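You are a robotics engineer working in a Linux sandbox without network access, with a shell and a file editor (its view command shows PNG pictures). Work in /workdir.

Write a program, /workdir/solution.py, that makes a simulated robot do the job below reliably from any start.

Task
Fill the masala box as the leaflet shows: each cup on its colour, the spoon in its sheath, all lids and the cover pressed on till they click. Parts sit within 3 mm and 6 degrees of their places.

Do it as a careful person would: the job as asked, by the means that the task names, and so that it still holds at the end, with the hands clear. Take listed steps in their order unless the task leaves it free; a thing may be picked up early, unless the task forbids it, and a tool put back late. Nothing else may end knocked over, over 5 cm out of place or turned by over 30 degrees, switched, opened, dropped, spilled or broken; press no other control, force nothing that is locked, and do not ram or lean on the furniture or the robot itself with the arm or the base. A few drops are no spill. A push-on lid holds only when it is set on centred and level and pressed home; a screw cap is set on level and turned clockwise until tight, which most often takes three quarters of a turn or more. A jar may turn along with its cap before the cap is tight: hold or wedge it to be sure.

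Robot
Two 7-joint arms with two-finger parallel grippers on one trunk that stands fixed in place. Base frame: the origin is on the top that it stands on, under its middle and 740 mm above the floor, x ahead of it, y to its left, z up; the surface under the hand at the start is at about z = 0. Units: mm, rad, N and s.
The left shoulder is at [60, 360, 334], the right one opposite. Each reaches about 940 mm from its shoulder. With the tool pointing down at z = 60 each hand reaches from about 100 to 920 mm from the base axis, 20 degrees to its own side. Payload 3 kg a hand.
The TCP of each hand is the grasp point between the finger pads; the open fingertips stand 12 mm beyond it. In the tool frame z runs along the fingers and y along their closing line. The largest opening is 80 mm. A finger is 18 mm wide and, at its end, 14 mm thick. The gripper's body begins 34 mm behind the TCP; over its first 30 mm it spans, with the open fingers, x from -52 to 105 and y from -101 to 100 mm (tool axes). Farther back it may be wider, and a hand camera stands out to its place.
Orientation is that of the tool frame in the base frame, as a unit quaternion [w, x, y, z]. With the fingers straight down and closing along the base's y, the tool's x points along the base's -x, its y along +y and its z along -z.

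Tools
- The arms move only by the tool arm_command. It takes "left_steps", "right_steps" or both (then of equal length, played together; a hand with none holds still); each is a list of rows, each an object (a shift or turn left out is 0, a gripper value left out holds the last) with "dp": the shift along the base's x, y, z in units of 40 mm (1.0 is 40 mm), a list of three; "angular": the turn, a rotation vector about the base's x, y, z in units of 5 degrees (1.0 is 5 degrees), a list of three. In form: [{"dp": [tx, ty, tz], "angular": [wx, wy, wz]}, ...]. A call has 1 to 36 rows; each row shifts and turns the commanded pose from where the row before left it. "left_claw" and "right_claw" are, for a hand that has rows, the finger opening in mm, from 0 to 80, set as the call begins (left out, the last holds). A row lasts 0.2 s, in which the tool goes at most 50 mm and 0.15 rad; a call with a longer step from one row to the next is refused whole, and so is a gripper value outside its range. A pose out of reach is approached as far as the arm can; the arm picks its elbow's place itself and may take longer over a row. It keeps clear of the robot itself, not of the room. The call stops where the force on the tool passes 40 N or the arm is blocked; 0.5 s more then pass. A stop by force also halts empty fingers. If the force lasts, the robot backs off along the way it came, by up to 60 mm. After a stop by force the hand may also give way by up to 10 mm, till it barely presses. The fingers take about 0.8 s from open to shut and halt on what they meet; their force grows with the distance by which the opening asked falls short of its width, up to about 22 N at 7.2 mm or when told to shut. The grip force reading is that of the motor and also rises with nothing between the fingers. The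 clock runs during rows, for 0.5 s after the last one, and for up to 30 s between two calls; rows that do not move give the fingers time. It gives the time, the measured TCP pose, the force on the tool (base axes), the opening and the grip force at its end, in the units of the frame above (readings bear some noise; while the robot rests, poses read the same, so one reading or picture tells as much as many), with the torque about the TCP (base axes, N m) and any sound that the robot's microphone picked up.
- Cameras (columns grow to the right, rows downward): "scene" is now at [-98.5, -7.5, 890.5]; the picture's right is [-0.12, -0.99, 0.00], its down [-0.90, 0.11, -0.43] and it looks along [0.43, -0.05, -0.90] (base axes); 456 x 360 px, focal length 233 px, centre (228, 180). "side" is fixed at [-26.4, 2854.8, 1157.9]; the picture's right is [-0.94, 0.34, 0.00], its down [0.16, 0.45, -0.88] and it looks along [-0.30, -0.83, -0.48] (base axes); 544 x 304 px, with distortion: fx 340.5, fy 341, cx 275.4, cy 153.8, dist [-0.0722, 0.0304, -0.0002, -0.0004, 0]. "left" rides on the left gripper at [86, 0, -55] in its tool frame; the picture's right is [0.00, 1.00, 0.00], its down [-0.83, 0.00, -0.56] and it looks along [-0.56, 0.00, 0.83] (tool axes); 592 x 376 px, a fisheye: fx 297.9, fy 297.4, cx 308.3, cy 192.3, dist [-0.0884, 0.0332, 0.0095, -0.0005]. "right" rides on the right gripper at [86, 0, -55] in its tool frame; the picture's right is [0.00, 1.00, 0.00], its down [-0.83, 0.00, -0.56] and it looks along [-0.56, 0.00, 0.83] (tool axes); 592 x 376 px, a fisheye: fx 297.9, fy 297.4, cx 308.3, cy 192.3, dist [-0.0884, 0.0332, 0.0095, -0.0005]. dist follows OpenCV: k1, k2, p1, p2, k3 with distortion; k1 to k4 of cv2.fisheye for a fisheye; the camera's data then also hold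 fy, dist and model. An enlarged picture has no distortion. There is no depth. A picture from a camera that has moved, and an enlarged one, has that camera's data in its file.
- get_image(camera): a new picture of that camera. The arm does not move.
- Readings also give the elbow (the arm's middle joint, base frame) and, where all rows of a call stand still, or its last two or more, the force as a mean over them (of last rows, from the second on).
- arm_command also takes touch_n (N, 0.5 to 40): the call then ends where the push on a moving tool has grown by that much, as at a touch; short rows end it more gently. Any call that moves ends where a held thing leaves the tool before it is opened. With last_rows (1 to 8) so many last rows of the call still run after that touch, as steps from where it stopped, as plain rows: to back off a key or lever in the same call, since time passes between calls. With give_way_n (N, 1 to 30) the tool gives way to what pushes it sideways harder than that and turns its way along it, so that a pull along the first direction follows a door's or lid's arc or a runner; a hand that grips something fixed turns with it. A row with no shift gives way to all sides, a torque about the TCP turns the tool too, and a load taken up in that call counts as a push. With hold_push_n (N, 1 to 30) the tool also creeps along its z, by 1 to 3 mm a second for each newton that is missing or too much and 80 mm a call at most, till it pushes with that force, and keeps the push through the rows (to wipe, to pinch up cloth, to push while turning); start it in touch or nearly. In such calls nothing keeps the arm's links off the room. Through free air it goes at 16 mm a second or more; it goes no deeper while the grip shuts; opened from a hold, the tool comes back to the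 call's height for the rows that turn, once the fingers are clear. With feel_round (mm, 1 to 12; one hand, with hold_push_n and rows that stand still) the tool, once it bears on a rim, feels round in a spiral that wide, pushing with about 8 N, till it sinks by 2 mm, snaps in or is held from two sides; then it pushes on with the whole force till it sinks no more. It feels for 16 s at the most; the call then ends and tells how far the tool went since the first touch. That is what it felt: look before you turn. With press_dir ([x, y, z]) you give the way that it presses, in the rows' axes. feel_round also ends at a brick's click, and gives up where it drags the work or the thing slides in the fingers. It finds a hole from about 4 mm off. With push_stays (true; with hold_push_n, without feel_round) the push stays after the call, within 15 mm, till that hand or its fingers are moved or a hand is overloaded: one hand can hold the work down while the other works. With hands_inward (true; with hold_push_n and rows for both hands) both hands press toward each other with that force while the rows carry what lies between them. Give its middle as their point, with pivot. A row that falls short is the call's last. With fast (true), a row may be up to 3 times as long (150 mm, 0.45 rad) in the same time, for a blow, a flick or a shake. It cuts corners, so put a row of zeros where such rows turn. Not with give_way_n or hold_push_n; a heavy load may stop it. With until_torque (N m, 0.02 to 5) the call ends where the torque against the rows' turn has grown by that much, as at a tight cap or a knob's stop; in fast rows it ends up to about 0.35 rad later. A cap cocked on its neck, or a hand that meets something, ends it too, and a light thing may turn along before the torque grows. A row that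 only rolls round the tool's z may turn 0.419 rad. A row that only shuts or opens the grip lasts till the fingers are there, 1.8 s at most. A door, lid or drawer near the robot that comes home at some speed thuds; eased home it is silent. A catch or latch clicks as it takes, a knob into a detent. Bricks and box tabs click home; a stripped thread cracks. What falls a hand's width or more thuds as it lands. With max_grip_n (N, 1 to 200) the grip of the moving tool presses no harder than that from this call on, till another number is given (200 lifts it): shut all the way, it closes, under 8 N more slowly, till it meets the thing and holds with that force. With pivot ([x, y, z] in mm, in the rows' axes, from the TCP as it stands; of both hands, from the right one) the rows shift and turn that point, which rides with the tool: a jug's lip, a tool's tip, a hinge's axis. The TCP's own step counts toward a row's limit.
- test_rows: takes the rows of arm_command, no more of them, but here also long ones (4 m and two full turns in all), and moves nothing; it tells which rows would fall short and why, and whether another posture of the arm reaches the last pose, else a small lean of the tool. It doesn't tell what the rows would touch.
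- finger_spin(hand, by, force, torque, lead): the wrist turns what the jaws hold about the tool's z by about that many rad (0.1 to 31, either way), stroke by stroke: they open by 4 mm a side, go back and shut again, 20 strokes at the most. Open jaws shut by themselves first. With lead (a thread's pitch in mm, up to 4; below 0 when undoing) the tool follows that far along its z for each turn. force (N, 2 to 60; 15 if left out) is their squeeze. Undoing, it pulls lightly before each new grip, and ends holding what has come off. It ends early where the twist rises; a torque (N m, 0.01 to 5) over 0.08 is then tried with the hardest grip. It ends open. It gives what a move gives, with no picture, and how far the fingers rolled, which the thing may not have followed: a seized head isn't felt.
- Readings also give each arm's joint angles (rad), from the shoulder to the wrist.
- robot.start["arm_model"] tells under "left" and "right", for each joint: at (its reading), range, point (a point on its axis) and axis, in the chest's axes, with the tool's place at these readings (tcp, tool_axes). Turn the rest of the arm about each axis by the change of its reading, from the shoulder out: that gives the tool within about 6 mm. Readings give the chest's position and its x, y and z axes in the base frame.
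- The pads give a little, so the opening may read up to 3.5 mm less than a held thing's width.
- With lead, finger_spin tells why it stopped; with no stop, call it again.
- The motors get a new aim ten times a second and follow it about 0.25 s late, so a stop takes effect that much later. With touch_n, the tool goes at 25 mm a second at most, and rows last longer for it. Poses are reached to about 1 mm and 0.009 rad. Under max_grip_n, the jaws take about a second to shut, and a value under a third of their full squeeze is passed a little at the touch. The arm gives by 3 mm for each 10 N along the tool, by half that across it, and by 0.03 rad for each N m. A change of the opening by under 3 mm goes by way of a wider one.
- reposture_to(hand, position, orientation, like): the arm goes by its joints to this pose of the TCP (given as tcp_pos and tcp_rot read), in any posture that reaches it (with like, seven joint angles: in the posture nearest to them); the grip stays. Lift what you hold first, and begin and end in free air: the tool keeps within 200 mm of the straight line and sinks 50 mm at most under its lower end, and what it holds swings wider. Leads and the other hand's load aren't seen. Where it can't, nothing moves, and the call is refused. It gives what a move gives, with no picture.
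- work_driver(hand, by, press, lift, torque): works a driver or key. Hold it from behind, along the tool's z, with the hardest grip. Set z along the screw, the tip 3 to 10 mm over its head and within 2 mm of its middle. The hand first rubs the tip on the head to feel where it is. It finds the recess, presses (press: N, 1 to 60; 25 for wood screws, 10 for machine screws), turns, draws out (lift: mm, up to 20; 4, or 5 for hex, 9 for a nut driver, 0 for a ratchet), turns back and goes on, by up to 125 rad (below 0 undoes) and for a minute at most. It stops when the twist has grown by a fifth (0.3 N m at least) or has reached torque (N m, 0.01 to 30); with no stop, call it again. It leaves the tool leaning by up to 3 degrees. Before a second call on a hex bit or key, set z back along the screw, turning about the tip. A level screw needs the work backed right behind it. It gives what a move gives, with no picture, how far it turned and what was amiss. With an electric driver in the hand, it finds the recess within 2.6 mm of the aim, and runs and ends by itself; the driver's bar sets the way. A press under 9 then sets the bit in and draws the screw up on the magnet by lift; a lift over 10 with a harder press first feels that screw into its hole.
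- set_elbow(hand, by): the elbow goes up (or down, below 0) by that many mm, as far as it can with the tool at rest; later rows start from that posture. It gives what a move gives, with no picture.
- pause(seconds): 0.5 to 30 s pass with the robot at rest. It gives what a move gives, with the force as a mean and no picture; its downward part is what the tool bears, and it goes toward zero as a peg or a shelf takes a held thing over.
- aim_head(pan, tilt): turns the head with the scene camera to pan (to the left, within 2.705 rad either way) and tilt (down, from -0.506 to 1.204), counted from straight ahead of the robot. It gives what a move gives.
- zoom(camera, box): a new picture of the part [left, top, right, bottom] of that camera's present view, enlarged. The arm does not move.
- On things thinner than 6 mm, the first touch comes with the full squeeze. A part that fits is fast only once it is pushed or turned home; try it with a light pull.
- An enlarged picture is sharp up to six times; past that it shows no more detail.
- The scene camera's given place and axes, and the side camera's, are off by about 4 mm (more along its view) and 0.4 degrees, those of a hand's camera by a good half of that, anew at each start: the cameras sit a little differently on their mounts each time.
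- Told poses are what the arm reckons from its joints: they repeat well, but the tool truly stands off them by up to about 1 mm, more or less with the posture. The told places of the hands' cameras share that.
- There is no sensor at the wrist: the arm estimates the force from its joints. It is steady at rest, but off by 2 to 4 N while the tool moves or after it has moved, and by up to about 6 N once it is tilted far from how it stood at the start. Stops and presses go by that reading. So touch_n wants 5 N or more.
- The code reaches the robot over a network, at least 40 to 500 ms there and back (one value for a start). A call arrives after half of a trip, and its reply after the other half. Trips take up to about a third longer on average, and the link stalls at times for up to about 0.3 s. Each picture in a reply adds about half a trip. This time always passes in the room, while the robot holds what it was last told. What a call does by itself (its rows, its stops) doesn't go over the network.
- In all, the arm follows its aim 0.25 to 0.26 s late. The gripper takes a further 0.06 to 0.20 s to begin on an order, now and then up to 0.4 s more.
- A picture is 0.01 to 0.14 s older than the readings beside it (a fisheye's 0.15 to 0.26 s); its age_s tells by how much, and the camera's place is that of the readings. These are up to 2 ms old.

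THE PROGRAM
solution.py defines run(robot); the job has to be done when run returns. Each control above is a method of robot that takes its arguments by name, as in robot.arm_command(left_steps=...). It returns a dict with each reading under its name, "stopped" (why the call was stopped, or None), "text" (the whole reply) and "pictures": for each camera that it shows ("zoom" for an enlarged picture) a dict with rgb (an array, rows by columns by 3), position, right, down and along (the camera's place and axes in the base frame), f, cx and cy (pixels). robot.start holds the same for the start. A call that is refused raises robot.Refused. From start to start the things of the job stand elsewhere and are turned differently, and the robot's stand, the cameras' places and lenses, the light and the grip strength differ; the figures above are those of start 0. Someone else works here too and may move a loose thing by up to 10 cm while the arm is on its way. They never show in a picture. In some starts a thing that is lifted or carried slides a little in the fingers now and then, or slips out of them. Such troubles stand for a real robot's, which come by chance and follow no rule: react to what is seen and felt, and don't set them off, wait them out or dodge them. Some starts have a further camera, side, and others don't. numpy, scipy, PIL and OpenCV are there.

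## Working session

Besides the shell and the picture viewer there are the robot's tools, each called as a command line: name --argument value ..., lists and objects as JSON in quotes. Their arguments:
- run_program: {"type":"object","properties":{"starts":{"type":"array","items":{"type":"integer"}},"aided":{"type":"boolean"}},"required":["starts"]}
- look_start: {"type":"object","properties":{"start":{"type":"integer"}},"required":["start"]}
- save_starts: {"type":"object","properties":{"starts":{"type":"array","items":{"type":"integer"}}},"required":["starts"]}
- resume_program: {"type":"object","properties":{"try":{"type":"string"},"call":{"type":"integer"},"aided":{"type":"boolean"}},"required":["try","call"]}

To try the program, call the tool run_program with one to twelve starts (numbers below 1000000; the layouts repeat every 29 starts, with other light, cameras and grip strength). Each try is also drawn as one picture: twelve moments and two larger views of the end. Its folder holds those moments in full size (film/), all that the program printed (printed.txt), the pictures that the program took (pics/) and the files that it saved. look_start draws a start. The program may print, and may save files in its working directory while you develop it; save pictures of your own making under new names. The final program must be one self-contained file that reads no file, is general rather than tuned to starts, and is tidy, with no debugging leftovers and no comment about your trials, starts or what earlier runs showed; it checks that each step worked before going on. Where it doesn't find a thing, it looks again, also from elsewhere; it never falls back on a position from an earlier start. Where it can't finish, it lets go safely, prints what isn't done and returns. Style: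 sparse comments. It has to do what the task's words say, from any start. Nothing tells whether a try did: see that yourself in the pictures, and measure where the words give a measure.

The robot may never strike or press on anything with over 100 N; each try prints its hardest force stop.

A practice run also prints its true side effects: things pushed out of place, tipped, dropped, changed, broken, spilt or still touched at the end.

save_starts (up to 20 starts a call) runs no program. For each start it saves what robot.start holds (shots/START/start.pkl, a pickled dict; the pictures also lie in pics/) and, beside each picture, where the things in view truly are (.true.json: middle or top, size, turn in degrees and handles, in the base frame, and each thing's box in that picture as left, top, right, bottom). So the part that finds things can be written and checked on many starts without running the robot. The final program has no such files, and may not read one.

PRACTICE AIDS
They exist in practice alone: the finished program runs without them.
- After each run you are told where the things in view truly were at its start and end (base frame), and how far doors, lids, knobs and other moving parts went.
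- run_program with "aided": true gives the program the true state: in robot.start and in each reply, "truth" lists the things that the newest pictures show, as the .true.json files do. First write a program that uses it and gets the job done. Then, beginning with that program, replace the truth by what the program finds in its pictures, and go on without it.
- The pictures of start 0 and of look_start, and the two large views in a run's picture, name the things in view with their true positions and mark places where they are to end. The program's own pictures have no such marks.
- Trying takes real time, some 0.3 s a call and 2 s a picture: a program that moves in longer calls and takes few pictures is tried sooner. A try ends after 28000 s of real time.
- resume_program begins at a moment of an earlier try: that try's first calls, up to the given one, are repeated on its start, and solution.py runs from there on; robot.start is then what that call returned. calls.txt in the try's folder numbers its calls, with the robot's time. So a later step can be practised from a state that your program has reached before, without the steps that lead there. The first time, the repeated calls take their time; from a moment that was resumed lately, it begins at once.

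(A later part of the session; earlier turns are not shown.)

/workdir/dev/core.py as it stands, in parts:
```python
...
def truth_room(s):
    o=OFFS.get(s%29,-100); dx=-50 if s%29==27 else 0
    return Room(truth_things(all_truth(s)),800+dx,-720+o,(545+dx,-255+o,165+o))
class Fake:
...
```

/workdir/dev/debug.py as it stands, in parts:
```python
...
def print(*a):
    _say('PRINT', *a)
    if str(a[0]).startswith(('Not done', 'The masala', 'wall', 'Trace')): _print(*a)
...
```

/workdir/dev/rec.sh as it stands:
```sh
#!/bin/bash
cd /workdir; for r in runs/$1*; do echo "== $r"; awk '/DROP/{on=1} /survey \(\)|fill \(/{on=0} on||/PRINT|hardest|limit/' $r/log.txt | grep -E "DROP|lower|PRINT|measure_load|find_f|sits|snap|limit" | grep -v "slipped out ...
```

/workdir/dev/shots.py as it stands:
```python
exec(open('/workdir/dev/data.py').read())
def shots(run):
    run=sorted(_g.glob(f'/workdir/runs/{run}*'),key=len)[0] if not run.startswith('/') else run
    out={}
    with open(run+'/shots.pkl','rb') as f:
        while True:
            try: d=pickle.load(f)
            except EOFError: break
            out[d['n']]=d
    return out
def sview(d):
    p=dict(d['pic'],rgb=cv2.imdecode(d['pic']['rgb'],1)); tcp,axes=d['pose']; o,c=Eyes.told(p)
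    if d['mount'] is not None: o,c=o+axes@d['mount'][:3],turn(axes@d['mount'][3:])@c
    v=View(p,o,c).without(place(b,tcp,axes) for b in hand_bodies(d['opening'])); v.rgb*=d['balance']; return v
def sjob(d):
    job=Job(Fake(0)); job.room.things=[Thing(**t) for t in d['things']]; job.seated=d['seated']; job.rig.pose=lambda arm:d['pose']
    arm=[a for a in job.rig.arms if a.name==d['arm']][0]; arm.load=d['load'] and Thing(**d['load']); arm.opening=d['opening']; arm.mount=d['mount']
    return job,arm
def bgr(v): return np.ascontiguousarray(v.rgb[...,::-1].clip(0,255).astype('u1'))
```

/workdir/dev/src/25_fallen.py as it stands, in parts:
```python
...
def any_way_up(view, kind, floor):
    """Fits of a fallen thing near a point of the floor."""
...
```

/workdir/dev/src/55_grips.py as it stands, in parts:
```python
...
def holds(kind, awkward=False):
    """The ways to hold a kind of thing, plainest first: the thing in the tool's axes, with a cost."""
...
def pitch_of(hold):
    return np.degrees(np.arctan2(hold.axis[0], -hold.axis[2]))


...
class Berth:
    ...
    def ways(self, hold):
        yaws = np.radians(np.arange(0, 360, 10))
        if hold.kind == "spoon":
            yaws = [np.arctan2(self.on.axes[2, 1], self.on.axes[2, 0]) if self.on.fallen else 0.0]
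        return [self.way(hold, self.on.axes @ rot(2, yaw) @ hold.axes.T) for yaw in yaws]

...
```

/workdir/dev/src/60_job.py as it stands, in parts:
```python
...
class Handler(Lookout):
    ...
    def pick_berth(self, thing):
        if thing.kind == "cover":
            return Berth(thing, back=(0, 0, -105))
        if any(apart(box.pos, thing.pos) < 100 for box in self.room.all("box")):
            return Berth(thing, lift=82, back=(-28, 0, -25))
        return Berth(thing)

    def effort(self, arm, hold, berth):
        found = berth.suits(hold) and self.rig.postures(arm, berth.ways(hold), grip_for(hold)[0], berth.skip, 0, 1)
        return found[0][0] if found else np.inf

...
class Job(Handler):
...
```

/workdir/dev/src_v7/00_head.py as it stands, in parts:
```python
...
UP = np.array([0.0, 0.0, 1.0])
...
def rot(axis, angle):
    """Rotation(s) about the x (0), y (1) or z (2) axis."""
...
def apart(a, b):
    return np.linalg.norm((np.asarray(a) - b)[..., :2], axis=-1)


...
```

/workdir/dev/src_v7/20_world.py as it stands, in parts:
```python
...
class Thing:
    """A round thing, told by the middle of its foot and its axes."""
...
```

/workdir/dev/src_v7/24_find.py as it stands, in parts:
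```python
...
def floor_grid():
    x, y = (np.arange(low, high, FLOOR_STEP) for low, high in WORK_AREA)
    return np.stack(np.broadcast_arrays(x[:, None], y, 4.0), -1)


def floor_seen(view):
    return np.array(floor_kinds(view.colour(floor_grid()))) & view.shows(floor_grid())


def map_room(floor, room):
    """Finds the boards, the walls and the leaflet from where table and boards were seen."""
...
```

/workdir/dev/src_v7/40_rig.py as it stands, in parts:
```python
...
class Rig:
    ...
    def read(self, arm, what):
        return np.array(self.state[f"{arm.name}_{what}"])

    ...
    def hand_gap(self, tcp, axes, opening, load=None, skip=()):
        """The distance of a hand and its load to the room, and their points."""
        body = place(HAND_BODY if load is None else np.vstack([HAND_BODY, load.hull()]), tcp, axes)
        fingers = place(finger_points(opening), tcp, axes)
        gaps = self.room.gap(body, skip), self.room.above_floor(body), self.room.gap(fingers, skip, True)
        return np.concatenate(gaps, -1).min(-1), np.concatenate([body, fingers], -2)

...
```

run_program --starts '[501,504,506,508,509,511,512,513]' --aided true

```text
start 501: the program ran to its end; ended at 437 s after 340 calls; force stops 0; side effects: none; picture: runs/033_start501/film.png
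truly, at the start (base frame, mm): masala box middle [391.0, -175.0, 33.0], turned -96.0 degrees; salt cup middle [496.0, -5.0, 26.0], turned -8.0 degrees; turmeric cup middle [391.0, 87.0, 31.0], turned 76.0 degrees; pepper cup middle [586.0, 168.0, 19.0], turned -110.0 degrees; chilli cup middle [160.0, 127.0, 19.0], turned -23.0 degrees; cardamom cup middle [521.0, 251.0, 31.0], turned 4.0 degrees; coriander cup middle [171.0, 225.0, 19.0], turned 152.0 degrees; fenugreek cup middle [174.0, 34.0, 19.0], turned 96.0 degrees; spice spoon middle [252.0, 45.0, 41.0], turned -90.0 degrees; cup lid middle [377.0, 211.0, 24.0], turned -113.0 degrees; cup lid middle [493.0, 343.0, 12.0], turned 88.0 degrees; cup lid middle [218.0, -79.0, 12.0], turned -151.0 degrees; cup lid middle [242.0, 330.0, 12.0], turned 25.0 degrees; cup lid middle [171.0, -178.0, 12.0], turned 92.0 degrees; cup lid middle [443.0, -345.0, 24.0], turned -65.0 degrees; cup lid middle [230.0, -588.0, 22.0], turned 31.0 degrees
truly, at the end (base frame, mm): masala box middle [391.0, -175.0, 33.0], turned -96.0 degrees; salt cup middle [496.0, -5.0, 26.0], turned -8.0 degrees; turmeric cup middle [391.0, 87.0, 31.0], turned 76.0 degrees; pepper cup middle [586.0, 168.0, 19.0], turned -110.0 degrees; chilli cup middle [160.0, 127.0, 19.0], turned -23.0 degrees; cardamom cup middle [521.0, 251.0, 31.0], turned 4.0 degrees; coriander cup middle [171.0, 225.0, 19.0], turned 152.0 degrees; fenugreek cup middle [174.0, 34.0, 19.0], turned 96.0 degrees; spice spoon middle [281.0, 143.0, 41.0], turned -31.0 degrees; cup lid middle [377.0, 211.0, 24.0], turned -113.0 degrees; cup lid middle [493.0, 343.0, 12.0], turned 88.0 degrees; cup lid middle [218.0, -79.0, 12.0], turned -151.0 degrees; cup lid middle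 [242.0, 330.0, 12.0], turned 25.0 degrees; cup lid middle [171.0, -178.0, 12.0], turned 92.0 degrees; cup lid middle [443.0, -345.0, 24.0], turned -65.0 degrees; cup lid middle [230.0, -588.0, 22.0], turned 31.0 degrees
Not done: spoon in its sheath; salt cup capped and seated; chilli cup capped and seated; pepper cup capped and seated; cardamom cup capped and seated; turmeric cup capped and seated; fenugreek cup capped and seated; coriander cup capped and seated; cover pressed on
wall 668 cpu 120 calls 340 rss 191

start 504: the program ran to its end; ended at 542 s after 391 calls; force stops 0; side effects: none; picture: runs/033_start504/film.png
truly, at the start (base frame, mm): masala box middle [214.0, -20.0, 33.0], turned -2.0 degrees; salt cup middle [459.0, -37.0, 19.0], turned -52.0 degrees; turmeric cup middle [278.0, 260.0, 31.0], turned -129.0 degrees; pepper cup middle [334.0, 371.0, 31.0], turned -85.0 degrees; chilli cup middle [294.0, 448.0, 19.0], turned 74.0 degrees; cardamom cup middle [487.0, 355.0, 31.0], turned -90.0 degrees; coriander cup middle [459.0, 446.0, 19.0], turned 110.0 degrees; fenugreek cup middle [170.0, 234.0, 19.0], turned 65.0 degrees; spice spoon middle [252.0, 145.0, 41.0], turned -90.0 degrees; cup lid middle [572.0, 361.0, 12.0], turned -92.0 degrees; cup lid middle [579.0, 280.0, 12.0], turned -77.0 degrees; cup lid middle [191.0, 433.0, 12.0], turned -29.0 degrees; cup lid middle [187.0, 147.0, 18.0], turned 23.0 degrees; cup lid middle [277.0, -212.0, 24.0], turned 168.0 degrees; cup lid middle [162.0, -247.0, 12.0], turned 74.0 degrees; window cover middle [436.0, -404.0, 30.0], turned -80.0 degrees
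truly, at the end (base frame, mm): masala box middle [214.0, -20.0, 33.0], turned -2.0 degrees; salt cup middle [459.0, -37.0, 19.0], turned -52.0 degrees; turmeric cup middle [278.0, 260.0, 31.0], turned -129.0 degrees; pepper cup middle [334.0, 371.0, 31.0], turned -85.0 degrees; chilli cup middle [294.0, 448.0, 19.0], turned 74.0 degrees; cardamom cup middle [487.0, 355.0, 31.0], turned -90.0 degrees; coriander cup middle [459.0, 446.0, 19.0], turned 110.0 degrees; fenugreek cup middle [170.0, 234.0, 19.0], turned 65.0 degrees; spice spoon middle [475.0, 176.0, 16.0], turned -105.0 degrees; cup lid middle [572.0, 361.0, 12.0], turned -92.0 degrees; cup lid middle [579.0, 280.0, 12.0], turned -77.0 degrees; cup lid middle [191.0, 433.0, 12.0], turned -29.0 degrees; cup lid middle [187.0, 147.0, 18.0], turned 23.0 degrees; cup lid middle [277.0, -212.0, 24.0], turned 168.0 degrees; cup lid middle [162.0, -247.0, 12.0], turned 74.0 degrees; cup lid middle [197.0, -483.0, 18.0], turned 175.0 degrees
Not done: spoon in its sheath; salt cup capped and seated; chilli cup capped and seated; pepper cup capped and seated; cardamom cup capped and seated; turmeric cup capped and seated; fenugreek cup capped and seated; coriander cup capped and seated; cover pressed on
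wall 786 cpu 132 calls 391 rss 192

start 506: the program ran to its end; ended at 175 s after 141 calls; force stops 0; side effects: none; picture: runs/033_start506/film.png
truly, at the start (base frame, mm): masala box middle [388.0, -191.0, 33.0], turned -87.0 degrees; salt cup middle [346.0, 192.0, 31.0], turned -163.0 degrees; turmeric cup middle [169.0, 0.0, 19.0], turned 83.0 degrees; pepper cup middle [303.0, 77.0, 31.0], turned 138.0 degrees; chilli cup middle [408.0, 105.0, 31.0], turned -90.0 degrees; cardamom cup middle [483.0, 283.0, 19.0], turned 164.0 degrees; coriander cup middle [383.0, 289.0, 19.0], turned 165.0 degrees; fenugreek cup middle [200.0, -110.0, 19.0], turned -177.0 degrees; spice spoon middle [252.0, -5.0, 41.0], turned -90.0 degrees; cup lid middle [229.0, 295.0, 12.0], turned -153.0 degrees; cup lid middle [402.0, -30.0, 24.0], turned 101.0 degrees; cup lid middle [181.0, 91.0, 12.0], turned -140.0 degrees; cup lid middle [532.0, 191.0, 23.0], turned 175.0 degrees; cup lid middle [152.0, -447.0, 12.0], turned -116.0 degrees; cup lid middle [224.0, -302.0, 12.0], turned 78.0 degrees; cup lid middle [220.0, -595.0, 24.0], turned -119.0 degrees
truly, at the end (base frame, mm): masala box middle [388.0, -191.0, 33.0], turned -87.0 degrees; salt cup middle [346.0, 192.0, 31.0], turned -163.0 degrees; turmeric cup middle [169.0, 0.0, 19.0], turned 83.0 degrees; pepper cup middle [353.0, 52.0, 31.0], turned 133.0 degrees; chilli cup middle [408.0, 105.0, 31.0], turned -90.0 degrees; cardamom cup middle [483.0, 283.0, 19.0], turned 164.0 degrees; coriander cup middle [383.0, 289.0, 19.0], turned 165.0 degrees; fenugreek cup middle [200.0, -110.0, 19.0], turned -177.0 degrees; spice spoon middle [472.0, -188.0, 33.0], turned -88.0 degrees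; cup lid middle [229.0, 295.0, 12.0], turned -153.0 degrees; cup lid middle [402.0, -30.0, 24.0], turned 101.0 degrees; cup lid middle [181.0, 91.0, 12.0], turned -140.0 degrees; cup lid middle [532.0, 191.0, 23.0], turned 175.0 degrees; cup lid middle [152.0, -447.0, 12.0], turned -116.0 degrees; cup lid middle [224.0, -302.0, 12.0], turned 78.0 degrees; cup lid middle [220.0, -595.0, 24.0], turned -119.0 degrees
Not done: salt cup capped and seated; chilli cup capped and seated; pepper cup capped and seated; cardamom cup capped and seated; turmeric cup capped and seated; fenugreek cup capped and seated; coriander cup capped and seated; cover pressed on
wall 276 cpu 38 calls 140 rss 189

start 508: the program ran to its end; ended at 461 s after 391 calls; force stops 0; side effects: none; picture: runs/033_start508/film.png
truly, at the start (base frame, mm): masala box middle [334.0, -256.0, 33.0], turned 15.0 degrees; salt cup middle [562.0, 36.0, 19.0], turned 80.0 degrees; turmeric cup middle [174.0, 72.0, 19.0], turned -19.0 degrees; pepper cup middle [324.0, 229.0, 19.0], turned -127.0 degrees; chilli cup middle [463.0, -19.0, 31.0], turned -19.0 degrees; cardamom cup middle [545.0, 147.0, 25.0], turned -150.0 degrees; coriander cup middle [378.0, 75.0, 31.0], turned 6.0 degrees; fenugreek cup middle [374.0, -64.0, 31.0], turned 76.0 degrees; spice spoon middle [252.0, -55.0, 41.0], turned -90.0 degrees; cup lid middle [177.0, 194.0, 12.0], turned 88.0 degrees; cup lid middle [268.0, 59.0, 24.0], turned 57.0 degrees; cup lid middle [458.0, 241.0, 12.0], turned -43.0 degrees; cup lid middle [193.0, -46.0, 19.0], turned 77.0 degrees; cup lid middle [164.0, -488.0, 12.0], turned 45.0 degrees; cup lid middle [341.0, -450.0, 24.0], turned -102.0 degrees; cup lid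 middle [265.0, -680.0, 24.0], turned -104.0 degrees
truly, at the end (base frame, mm): masala box middle [334.0, -256.0, 33.0], turned 15.0 degrees; salt cup middle [562.0, 36.0, 19.0], turned 80.0 degrees; turmeric cup middle [174.0, 72.0, 19.0], turned -19.0 degrees; pepper cup middle [324.0, 229.0, 19.0], turned -127.0 degrees; chilli cup middle [463.0, -19.0, 31.0], turned -19.0 degrees; cardamom cup middle [545.0, 147.0, 25.0], turned -150.0 degrees; coriander cup middle [378.0, 75.0, 31.0], turned 6.0 degrees; fenugreek cup middle [374.0, -64.0, 31.0], turned 76.0 degrees; spice spoon middle [211.0, 374.0, 4.0], turned -153.0 degrees; cup lid middle [177.0, 194.0, 12.0], turned 88.0 degrees; cup lid middle [268.0, 59.0, 24.0], turned 57.0 degrees; cup lid middle [458.0, 241.0, 12.0], turned -43.0 degrees; cup lid middle [193.0, -46.0, 19.0], turned 77.0 degrees; cup lid middle [164.0, -488.0, 12.0], turned 45.0 degrees; cup lid middle [341.0, -450.0, 24.0], turned -102.0 degrees; cup lid middle [265.0, -680.0, 24.0], turned -104.0 degrees
Not done: spoon in its sheath; salt cup capped and seated; chilli cup capped and seated; pepper cup capped and seated; cardamom cup capped and seated; turmeric cup capped and seated; fenugreek cup capped and seated; coriander cup capped and seated; cover pressed on
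wall 790 cpu 133 calls 389 rss 192

start 509: the program ran to its end; ended at 482 s after 367 calls; force stops 0; side effects: none; picture: runs/033_start509/film.png
truly, at the start (base frame, mm): masala box middle [389.0, -159.0, 33.0], turned 178.0 degrees; salt cup middle [487.0, 5.0, 31.0], turned -90.0 degrees; turmeric cup middle [208.0, -82.0, 19.0], turned 130.0 degrees; pepper cup middle [414.0, 109.0, 31.0], turned 74.0 degrees; chilli cup middle [324.0, -5.0, 31.0], turned -166.0 degrees; cardamom cup middle [487.0, 205.0, 31.0], turned -90.0 degrees; coriander cup middle [325.0, 221.0, 31.0], turned -178.0 degrees; fenugreek cup middle [583.0, 141.0, 19.0], turned 65.0 degrees; spice spoon middle [252.0, -5.0, 41.0], turned -90.0 degrees; cup lid middle [487.0, 291.0, 12.0], turned -49.0 degrees; cup lid middle [323.0, 119.0, 24.0], turned 118.0 degrees; cup lid middle [207.0, 243.0, 19.0], turned -46.0 degrees; cup lid middle [224.0, 59.0, 24.0], turned -2.0 degrees; cup lid middle [196.0, -219.0, 12.0], turned -31.0 degrees; cup lid middle [344.0, -315.0, 20.0], turned 91.0 degrees; cup lid middle [299.0, -653.0, 12.0], turned 144.0 degrees
truly, at the end (base frame, mm): masala box middle [389.0, -159.0, 33.0], turned 178.0 degrees; salt cup middle [487.0, 5.0, 31.0], turned -90.0 degrees; turmeric cup middle [208.0, -82.0, 19.0], turned 130.0 degrees; pepper cup middle [414.0, 109.0, 31.0], turned 74.0 degrees; chilli cup middle [324.0, -5.0, 31.0], turned -166.0 degrees; cardamom cup middle [487.0, 205.0, 31.0], turned -90.0 degrees; coriander cup middle [325.0, 221.0, 31.0], turned -178.0 degrees; fenugreek cup middle [583.0, 141.0, 19.0], turned 65.0 degrees; spice spoon middle [358.0, 317.0, 4.0], turned -5.0 degrees; cup lid middle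 [487.0, 291.0, 12.0], turned -49.0 degrees; cup lid middle [323.0, 119.0, 24.0], turned 118.0 degrees; cup lid middle [207.0, 243.0, 19.0], turned -46.0 degrees; cup lid middle [224.0, 59.0, 24.0], turned -2.0 degrees; cup lid middle [196.0, -219.0, 12.0], turned -31.0 degrees; cup lid middle [344.0, -315.0, 20.0], turned 91.0 degrees; cup lid middle [299.0, -653.0, 12.0], turned 144.0 degrees
Not done: spoon in its sheath; salt cup capped and seated; chilli cup capped and seated; pepper cup capped and seated; cardamom cup capped and seated; turmeric cup capped and seated; fenugreek cup capped and seated; coriander cup capped and seated; cover pressed on
wall 739 cpu 126 calls 367 rss 190

start 511: the program ran to its end; ended at 485 s after 382 calls; force stops 0; side effects: none; picture: runs/033_start511/film.png
truly, at the start (base frame, mm): masala box middle [372.0, -245.0, 33.0], turned -90.0 degrees; salt cup middle [323.0, -101.0, 27.0], turned 30.0 degrees; turmeric cup middle [337.0, 50.0, 31.0], turned 138.0 degrees; pepper cup middle [219.0, 19.0, 31.0], turned 14.0 degrees; chilli cup middle [316.0, 157.0, 31.0], turned -168.0 degrees; cardamom cup middle [554.0, 142.0, 19.0], turned -135.0 degrees; coriander cup middle [232.0, 110.0, 31.0], turned -170.0 degrees; fenugreek cup middle [492.0, 51.0, 31.0], turned 83.0 degrees; spice spoon middle [252.0, -55.0, 41.0], turned -90.0 degrees; cup lid middle [526.0, 236.0, 12.0], turned 173.0 degrees; cup lid middle [435.0, 249.0, 12.0], turned 171.0 degrees; cup lid middle [175.0, 203.0, 12.0], turned -111.0 degrees; cup lid middle [170.0, -146.0, 12.0], turned -125.0 degrees; cup lid middle [195.0, -294.0, 12.0], turned 31.0 degrees; cup lid middle [363.0, -414.0, 24.0], turned -55.0 degrees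; window cover middle [480.0, -610.0, 29.0], turned -160.0 degrees
truly, at the end (base frame, mm): masala box middle [372.0, -245.0, 33.0], turned -90.0 degrees; salt cup middle [323.0, -101.0, 27.0], turned 30.0 degrees; turmeric cup middle [337.0, 50.0, 31.0], turned 138.0 degrees; pepper cup middle [219.0, 19.0, 31.0], turned 14.0 degrees; chilli cup middle [316.0, 157.0, 31.0], turned -168.0 degrees; cardamom cup middle [554.0, 142.0, 19.0], turned -135.0 degrees; coriander cup middle [232.0, 110.0, 31.0], turned -170.0 degrees; fenugreek cup middle [492.0, 51.0, 31.0], turned 83.0 degrees; spice spoon middle [392.0, 352.0, 4.0], turned -149.0 degrees; cup lid middle [526.0, 236.0, 12.0], turned 173.0 degrees; cup lid middle [435.0, 249.0, 12.0], turned 171.0 degrees; cup lid middle [175.0, 203.0, 12.0], turned -111.0 degrees; cup lid middle [170.0, -146.0, 12.0], turned -125.0 degrees; cup lid middle [195.0, -294.0, 12.0], turned 31.0 degrees; cup lid middle [155.0, -596.0, 12.0], turned -119.0 degrees; cup lid middle [363.0, -414.0, 24.0], turned -55.0 degrees
Not done: spoon in its sheath; salt cup capped and seated; chilli cup capped and seated; pepper cup capped and seated; cardamom cup capped and seated; turmeric cup capped and seated; fenugreek cup capped and seated; coriander cup capped and seated; cover pressed on
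wall 772 cpu 120 calls 382 rss 193

start 512: the program ran to its end; ended at 189 s after 138 calls; force stops 0; side effects: none; picture: runs/033_start512/film.png
truly, at the start (base frame, mm): masala box middle [379.0, -142.0, 33.0], turned -91.0 degrees; salt cup middle [489.0, 227.0, 31.0], turned 37.0 degrees; turmeric cup middle [159.0, 182.0, 19.0], turned -46.0 degrees; pepper cup middle [390.0, 13.0, 31.0], turned 69.0 degrees; chilli cup middle [545.0, 144.0, 26.0], turned 175.0 degrees; cardamom cup middle [585.0, 272.0, 19.0], turned -140.0 degrees; coriander cup middle [302.0, 317.0, 19.0], turned 53.0 degrees; fenugreek cup middle [210.0, -94.0, 19.0], turned 151.0 degrees; spice spoon middle [252.0, 25.0, 41.0], turned -91.0 degrees; cup lid middle [331.0, 234.0, 24.0], turned -91.0 degrees; cup lid middle [331.0, 156.0, 24.0], turned -91.0 degrees; cup lid middle [440.0, 340.0, 12.0], turned -15.0 degrees; cup lid middle [160.0, 35.0, 12.0], turned 5.0 degrees; cup lid middle [288.0, -633.0, 12.0], turned -3.0 degrees; cup lid middle [229.0, -325.0, 24.0], turned -49.0 degrees; cup lid middle [206.0, -617.0, 12.0], turned -22.0 degrees
truly, at the end (base frame, mm): masala box middle [380.0, -141.0, 33.0], turned -90.0 degrees; salt cup middle [489.0, 227.0, 31.0], turned 37.0 degrees; turmeric cup middle [159.0, 182.0, 19.0], turned -46.0 degrees; pepper cup middle [390.0, 13.0, 31.0], turned 69.0 degrees; chilli cup middle [545.0, 144.0, 26.0], turned 175.0 degrees; cardamom cup middle [585.0, 272.0, 19.0], turned -140.0 degrees; coriander cup middle [302.0, 317.0, 19.0], turned 53.0 degrees; fenugreek cup middle [210.0, -94.0, 19.0], turned 151.0 degrees; spice spoon middle [465.0, -142.0, 33.0], turned -89.0 degrees; cup lid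 middle [331.0, 234.0, 24.0], turned -91.0 degrees; cup lid middle [331.0, 156.0, 24.0], turned -91.0 degrees; cup lid middle [440.0, 340.0, 12.0], turned -15.0 degrees; cup lid middle [160.0, 35.0, 12.0], turned 5.0 degrees; cup lid middle [288.0, -633.0, 12.0], turned -3.0 degrees; cup lid middle [229.0, -325.0, 24.0], turned -49.0 degrees; cup lid middle [206.0, -617.0, 12.0], turned -22.0 degrees
Not done: salt cup capped and seated; chilli cup capped and seated; pepper cup capped and seated; cardamom cup capped and seated; turmeric cup capped and seated; fenugreek cup capped and seated; coriander cup capped and seated; cover pressed on
wall 279 cpu 37 calls 138 rss 190

start 513: the program ran to its end; ended at 541 s after 405 calls; force stops 0; side effects: none; picture: runs/033_start513/film.png
truly, at the start (base frame, mm): masala box middle [294.0, -45.0, 33.0], turned 42.0 degrees; salt cup middle [494.0, 169.0, 31.0], turned -173.0 degrees; turmeric cup middle [408.0, 155.0, 31.0], turned -90.0 degrees; pepper cup middle [534.0, 434.0, 19.0], turned -50.0 degrees; chilli cup middle [238.0, 226.0, 31.0], turned -45.0 degrees; cardamom cup middle [238.0, 434.0, 19.0], turned 176.0 degrees; coriander cup middle [365.0, 333.0, 31.0], turned -69.0 degrees; fenugreek cup middle [324.0, 170.0, 31.0], turned -105.0 degrees; spice spoon middle [252.0, 145.0, 41.0], turned -90.0 degrees; cup lid middle [375.0, 443.0, 12.0], turned -38.0 degrees; cup lid middle [412.0, 246.0, 24.0], turned 175.0 degrees; cup lid middle [203.0, 326.0, 20.0], turned -87.0 degrees; cup lid middle [494.0, 273.0, 24.0], turned 0.0 degrees; cup lid middle [174.0, -249.0, 12.0], turned 7.0 degrees; cup lid middle [265.0, -385.0, 24.0], turned 104.0 degrees; cup lid middle [300.0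, -522.0, 12.0], turned 74.0 degrees
truly, at the end (base frame, mm): masala box middle [294.0, -45.0, 33.0], turned 42.0 degrees; salt cup middle [494.0, 169.0, 31.0], turned -173.0 degrees; turmeric cup middle [408.0, 155.0, 31.0], turned -90.0 degrees; pepper cup middle [534.0, 434.0, 19.0], turned -50.0 degrees; chilli cup middle [238.0, 226.0, 31.0], turned -45.0 degrees; cardamom cup middle [238.0, 434.0, 19.0], turned 176.0 degrees; coriander cup middle [365.0, 333.0, 31.0], turned -69.0 degrees; fenugreek cup middle [324.0, 170.0, 31.0], turned -105.0 degrees; spice spoon middle [117.0, 137.0, 4.0], turned 62.0 degrees; cup lid middle [375.0, 443.0, 12.0], turned -38.0 degrees; cup lid middle [412.0, 246.0, 24.0], turned 175.0 degrees; cup lid middle [203.0, 326.0, 20.0], turned -87.0 degrees; cup lid middle [494.0, 273.0, 24.0], turned 0.0 degrees; cup lid middle [174.0, -249.0, 12.0], turned 7.0 degrees; cup lid middle [265.0, -385.0, 24.0], turned 104.0 degrees; cup lid middle [300.0, -522.0, 12.0], turned 74.0 degrees
Not done: spoon in its sheath; salt cup capped and seated; chilli cup capped and seated; pepper cup capped and seated; cardamom cup capped and seated; turmeric cup capped and seated; fenugreek cup capped and seated; coriander cup capped and seated; cover pressed on
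wall 838 cpu 149 calls 405 rss 192
```

```bash
cd /workdir; W=130 N=15 dev/rec.sh 033 | grep -v "Not done\|enough"
```

```text
== runs/033_start501
[ 95 132] DROP spoon table [279.9 140.7 146.7]
[109 142] FF <spoon [ 58.5 267.1 3.9] t89.9 y129.7 s0.51> err [-200.1 142.6 -37. ] tilt 0 yaw 59.0
[109 142] PRINT : the spoon is out of reach
[119 152] FF None err [ 0.8 0.9 81.1] tilt 0 yaw 59.0
[125 162] FF <spoon [ 58.7 265.9 4.1] t90.1 y131.0 s0.61> err [-200.5 141.9 -37. ] tilt 0 yaw 59.0
[125 162] PRINT : the spoon is out of reach
[135 169] FF <spoon [222.4 14.6 16. ] t90.0 y-179.7 s0.35> err [-58.8 -99.4 -25. ] tilt 0 yaw 59.0
[135 169] PRINT : the spoon is out of reach
[144 186] FF <spoon [ 64.1 270.3 3.7] t89.4 y-55.4 s0.58> err [-192.9 143.6 -37. ] tilt 0 yaw 59.0
[144 186] PRINT : the spoon is out of reach
[150 193] FF <spoon [ 61.7 266.8 4.1] t90.1 y-54.8 s0.59> err [-195.7 140.6 -37. ] tilt 0 yaw 59.0
[150 193] PRINT : the spoon is out of reach
[259 338] PRINT spoon in its sheath: no way in to the spoon was found
[338 432] PRINT spoon in its sheath: the spoon is not where it was seen
== runs/033_start504
[ 96 136] DROP spoon table [444.8 179.5 147. ]
[106 145] FF <spoon [447.3 181.8 16. ] t90.0 y-105.6 s0.73> err [ 0.2 -2. 0. ] tilt 90 yaw -15.0
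[106 145] PRINT : the spoon is out of reach
[110 152] FF <spoon [448.3 181.4 15.5] t89.1 y78.1 s0.60> err [ 1.4 -1.8 -0. ] tilt 90 yaw -15.0
[110 152] PRINT : the spoon is out of reach
[115 158] FF <spoon [449.2 183.1 15.6] t89.2 y77.4 s0.60> err [ 2.3 0.1 -0. ] tilt 90 yaw -15.0
[115 158] PRINT : the spoon is out of reach
[120 164] FF <spoon [448.1 182.7 16. ] t90.0 y-106.5 s0.56> err [ 0.9 -1.5 0. ] tilt 90 yaw -15.0
[120 164] PRINT : the spoon is out of reach
[124 170] FF <spoon [447.8 182.4 16. ] t90.1 y-105.7 s0.60> err [ 0.7 -1.3 -0. ] tilt 90 yaw -15.0
[124 170] PRINT : the spoon is out of reach
[129 175] FF <spoon [447.1 182.5 16. ] t89.9 y74.3 s0.57> err [ 0.1 -1.2 -0. ] tilt 90 yaw -15.0
[129 175] PRINT : the spoon is out of reach
[221 291] PRINT spoon in its sheath: no way in to the spoon was found
[389 535] PRINT spoon in its sheath: no way in to the spoon was found
== runs/033_start506
[107 134] PRINT spoon in its sheath: the left arm cannot get there
== runs/033_start508
[117 145] DROP spoon table [234.9 340.5 135.2]
[132 158] FF <spoon [223.1 346.6 4.3] t90.6 y175.8 s0.51> err [-0.7 -1.4 0. ] tilt 90 yaw -63.0
[132 158] PRINT : the spoon is out of reach
[137 168] FF <spoon [224. 347.2 4. ] t90.0 y27.2 s0.61> err [-0.4 -1.1 -0. ] tilt 90 yaw -63.0
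[137 168] PRINT : the spoon is out of reach
[145 173] FF <spoon [216.2 196.8 3.9] t89.8 y90.2 s0.55> err [ 34.2 -177. -0. ] tilt 90 yaw -63.0
[145 173] PRINT : the spoon is out of reach
[155 182] FF <spoon [223. 347.2 4.5] t91.0 y-156.9 s0.48> err [-1.4 -1.1 0. ] tilt 90 yaw -63.0
[155 182] PRINT : the spoon is out of reach
[160 191] FF <spoon [224.7 346.3 4. ] t89.9 y-152.9 s0.60> err [ 0.2 -2. -0. ] tilt 90 yaw -63.0
[160 191] PRINT : the spoon is out of reach
[168 197] FF <spoon [223.4 345.6 4. ] t90.0 y-153.3 s0.54> err [-0.5 -2.5 0. ] tilt 90 yaw -63.0
[168 197] PRINT : the spoon is out of reach
[276 323] PRINT spoon in its sheath: no way in to the spoon was found
[387 455] PRINT spoon in its sheath: no way in to the spoon was found
== runs/033_start509
[ 96 137] DROP spoon table [359.8 355.5 135.5]
[110 149] FF <spoon [337.2 251.4 15.7] t89.4 y-89.2 s0.47> err [-49.8 -65.8 12. ] tilt 90 yaw 85.0
[110 149] PRINT : the spoon is out of reach
[119 159] FF <spoon [360. 344.7 4.4] t90.7 y174.2 s0.44> err [-1.6 -1.1 0. ] tilt 90 yaw 85.0
[119 159] PRINT : the spoon is out of reach
[129 168] FF <spoon [477.1 254. 3.3] t88.5 y91.3 s0.45> err [ 90.2 -63.2 0. ] tilt 90 yaw 85.0
[129 168] PRINT : the spoon is out of reach
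[139 178] FF <spoon [299.1 252.3 15.9] t89.8 y-88.8 s0.47> err [-29.9 -64. 12. ] tilt 90 yaw 85.0
[139 178] PRINT : the spoon is out of reach
[144 187] FF <spoon [359.7 344.9 4.3] t90.5 y-7.3 s0.66> err [-0.5 -1. 0. ] tilt 90 yaw 85.0
[144 187] PRINT : the spoon is out of reach
[156 199] FF <spoon [361.8 346.5 3.8] t89.7 y-4.0 s0.54> err [ 0.4 0.7 -0. ] tilt 90 yaw 85.0
[156 199] PRINT : the spoon is out of reach
[263 348] PRINT spoon in its sheath: no way in to the spoon was found
[366 477] PRINT spoon in its sheath: no way in to the spoon was found
== runs/033_start511
[104 140] DROP spoon table [365. 375.5 135.3]
[115 151] FF <spoon [122.6 418.6 4.3] t90.6 y13.5 s0.58> err [-262.9 38.3 0. ] tilt 90 yaw -59.0
[115 151] PRINT : the spoon is out of reach
[122 158] FF <spoon [221.5 205.3 16.3] t90.6 y89.8 s0.47> err [-141.5 -147. 12. ] tilt 90 yaw -59.0
[129 173] PRINT : the spoon is not as it seemed
[139 183] FF <spoon [224.4 203.9 16.1] t90.1 y91.8 s0.58> err [-138.6 -147.2 12. ] tilt 90 yaw -59.0
[146 194] PRINT : the spoon is not as it seemed
[154 200] FF <spoon [134. 405.4 4.1] t90.1 y0.8 s0.59> err [-257.7 24.4 0. ] tilt 90 yaw -59.0
[154 200] PRINT : the spoon is out of reach
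[163 213] FF <spoon [267.5 206.1 16.4] t90.8 y89.5 s0.56> err [ -95.5 -146.4 12. ] tilt 90 yaw -59.0
[163 213] PRINT : the spoon is out of reach
[171 220] FF <spoon [517.7 207.5 16.3] t90.6 y94.6 s0.48> err [ 96.8 -147. 12. ] tilt 90 yaw -59.0
[171 220] PRINT : the spoon is out of reach
[273 347] PRINT spoon in its sheath: no way in to the spoon was found
[380 479] PRINT spoon in its sheath: no way in to the spoon was found
== runs/033_start512
[106 145] PRINT spoon in its sheath: the left arm cannot get there
== runs/033_start513
[142 208] DROP spoon table [150. 119.5 134.7]
[160 228] FF <spoon [279.8 389.6 15.8] t89.7 y-93.0 s0.56> err [133.8 253.9 12. ] tilt 90 yaw 152.0
[160 228] PRINT : the spoon is out of reach
[170 238] FF <spoon [218.7 169.4 4. ] t89.9 y0.8 s0.37> err [102.1 3.4 0. ] tilt 90 yaw 152.0
[170 238] PRINT : the spoon is out of reach
[178 249] FF <spoon [142.3 123.4 3.8] t89.7 y-118.7 s0.57> err [-0.2 0.1 -0. ] tilt 90 yaw 152.0
[178 249] PRINT : the spoon is out of reach
[187 260] FF <spoon [142.6 124.3 4. ] t90.1 y-117.4 s0.56> err [-0.1 0.7 0. ] tilt 90 yaw 152.0
[187 260] PRINT : the spoon is out of reach
[198 271] FF <spoon [142.2 123.7 3.9] t89.9 y-118.4 s0.51> err [-0.4 0.4 -0. ] tilt 90 yaw 152.0
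[198 271] PRINT : the spoon is out of reach
[204 282] FF <spoon [ 55.5 271.9 3.5] t89.1 y124.6 s0.58> err [-37.5 151.2 -0.1] tilt 90 yaw 152.0
[204 282] PRINT : the spoon is out of reach
[297 399] PRINT spoon in its sheath: no way in to the spoon was found
[403 535] PRINT spoon in its sheath: no way in to the spoon was found
```

```bash
cd /workdir; cat > dev/t68.py <<'E'
exec(open('/workdir/dev/shots.py').read())
for r,pos,yaw in ((504,[447.3,181.8,16],-15),(508,[223,346.6,4.3],-63),(509,[360,344.7,4.4],85),(513,[142.3,123.4,3.8],152)):
    job=Job(Fake(0)); job.room=job.rig.room=truth_room(r); job.room.things=[t for t in job.room.things if t.kind!='spoon']
    job.room.floor=floor_grid()*[1,1,0]+(pos[2]>10)*12*UP
    t=Thing('spoon',np.array(pos),rot(2,np.radians(yaw))@rot(1,np.pi/2)@rot(2,0.4),fallen=True); job.room.things.append(t)
    b=job.pick_berth(t)
    for hold,c in holds('spoon',True):
        w=b.ways(hold)[0]
        print(r,'%.0f'%pitch_of(hold),w.end,w.axes[:,2],'gap %.1f'%job.rig.hand_gap(w.end,w.axes,20,None,b.skip)[0],[round(job.effort(a,hold,b),1) for a in job.rig.arms])
E
python dev/t68.py
```

```text
504 62 [470.48 175.59  27.8 ] [-0.45  0.12 -0.88] gap -22.0 [inf, inf]
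504 48 [473.38 174.81  28.  ] [-0.65  0.17 -0.74] gap -35.3 [inf, inf]
504 -42 [474.35 174.55  27.8 ] [-0.72  0.19 -0.67] gap 2.0 [inf, inf]
504 74 [467.58 176.36  27.  ] [-0.27  0.07 -0.96] gap -4.7 [inf, inf]
508 62 [233.9  325.22  16.1 ] [-0.21  0.42 -0.88] gap -7.9 [inf, inf]
508 48 [235.26 322.54  16.3 ] [-0.3   0.6  -0.74] gap -10.9 [inf, inf]
508 -42 [235.71 321.65  16.1 ] [-0.34  0.66 -0.67] gap 5.6 [np.float64(3.4), np.float64(2.9)]
508 74 [232.53 327.89  15.3 ] [-0.13  0.25 -0.96] gap 5.5 [inf, inf]
509 62 [362.09 368.61  16.2 ] [-0.04 -0.47 -0.88] gap 14.5 [np.float64(2.4), inf]
509 48 [362.35 371.6   16.4 ] [-0.06 -0.67 -0.74] gap -10.8 [inf, inf]
509 -42 [362.44 372.59  16.2 ] [-0.06 -0.74 -0.67] gap 7.7 [np.float64(2.6), inf]
509 74 [361.83 365.62  15.4 ] [-0.02 -0.27 -0.96] gap 35.6 [np.float64(2.2), inf]
513 62 [121.11 134.67  15.6 ] [ 0.41 -0.22 -0.88] gap 13.9 [inf, inf]
513 48 [118.46 136.08  15.8 ] [ 0.59 -0.31 -0.74] gap -11.4 [inf, inf]
513 -42 [117.58 136.55  15.6 ] [ 0.66 -0.35 -0.67] gap 7.1 [inf, inf]
513 74 [123.76 133.26  14.8 ] [ 0.24 -0.13 -0.96] gap 30.9 [inf, inf]
```

```bash
cd /workdir; cat > dev/t69.py <<'E'
exec(open('/workdir/dev/shots.py').read())
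for r,n,pos in ((509,144,[359.7,344.9,4]),(508,137,[224,347.2,4]),(504,106,[447.3,181.8,16])):
    S=shots(f'033_start{r}'); d=S[n]; job,arm=sjob(d); fl=False
    for k,s in S.items():
        if k<75 and s['pic'].get('model')=='fisheye': fl=fl|floor_seen(sview(s))
    map_room(fl,job.room); job.rig.room=job.room
    v=sview(d); c=[u for u in d['truth'] if u['name']=='spice spoon'][0]['centre']
    t=max(any_way_up(v,'spoon',np.array(c)-4*UP),key=lambda t:t.score); job.room.things.append(t); b=job.pick_berth(t)
    print(t.pos,t.axis,t.score,job.room.leaflet,[(u.kind,u.pos.round()) for u in job.room.things if apart(u.pos,t.pos)<130])
    for hold,c in holds('spoon',True):
        w=b.ways(hold)[0]
        print(r,'%.0f'%pitch_of(hold),w.end,w.axes[:,2],'gap %.1f'%job.rig.hand_gap(w.end,w.axes,20,None,b.skip)[0],[round(job.effort(a,hold,b),1) for a in job.rig.arms])
E
python dev/t69.py
```

```text
[359.67 345.05   4.07] [-0.08 -1.   -0.  ] 0.649408395205407 (np.float64(545.0), np.float64(-515.0), np.float64(-80.0)) [('spoon', array([360., 345.,   4.]))]
509 62 [357.86 321.09  15.82] [ 0.04  0.47 -0.88] gap -20.0 [inf, inf]
509 48 [357.63 318.09  16.01] [ 0.05  0.67 -0.74] gap -23.5 [inf, inf]
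509 -42 [357.56 317.1   15.81] [ 0.06  0.74 -0.67] gap -17.0 [inf, inf]
509 74 [358.09 324.08  15.02] [ 0.02  0.28 -0.96] gap -14.5 [inf, inf]
[223.95 347.2    4.01] [-0.46  0.89 -0.  ] 0.6078545856784762 (np.float64(545.0), np.float64(-455.0), np.float64(-15.0)) [('spoon', array([224., 347.,   4.]))]
508 62 [212.87 368.5   15.8 ] [ 0.22 -0.42 -0.88] gap 2.0 [inf, inf]
508 48 [211.49 371.16  16.  ] [ 0.31 -0.59 -0.74] gap -20.4 [inf, inf]
508 -42 [211.03 372.05  15.8 ] [ 0.34 -0.66 -0.67] gap 6.6 [inf, inf]
508 74 [214.26 365.84  15.  ] [ 0.13 -0.24 -0.96] gap 26.1 [inf, inf]
[447.38 181.72  16.73] [ 0.96 -0.27 -0.02] 0.7153186370692678 (np.float64(545.0), np.float64(-265.0), np.float64(180.0)) [('spoon', array([447., 182.,  17.]))]
504 62 [470.77 175.24  27.96] [-0.47  0.13 -0.87] gap -24.9 [inf, inf]
504 48 [473.67 174.43  28.09] [-0.66  0.18 -0.73] gap -38.7 [inf, inf]
504 -42 [474.63 174.17  27.86] [-0.73  0.2  -0.65] gap -3.7 [inf, inf]
504 74 [467.86 176.04  27.23] [-0.29  0.08 -0.95] gap -10.9 [inf, inf]
```

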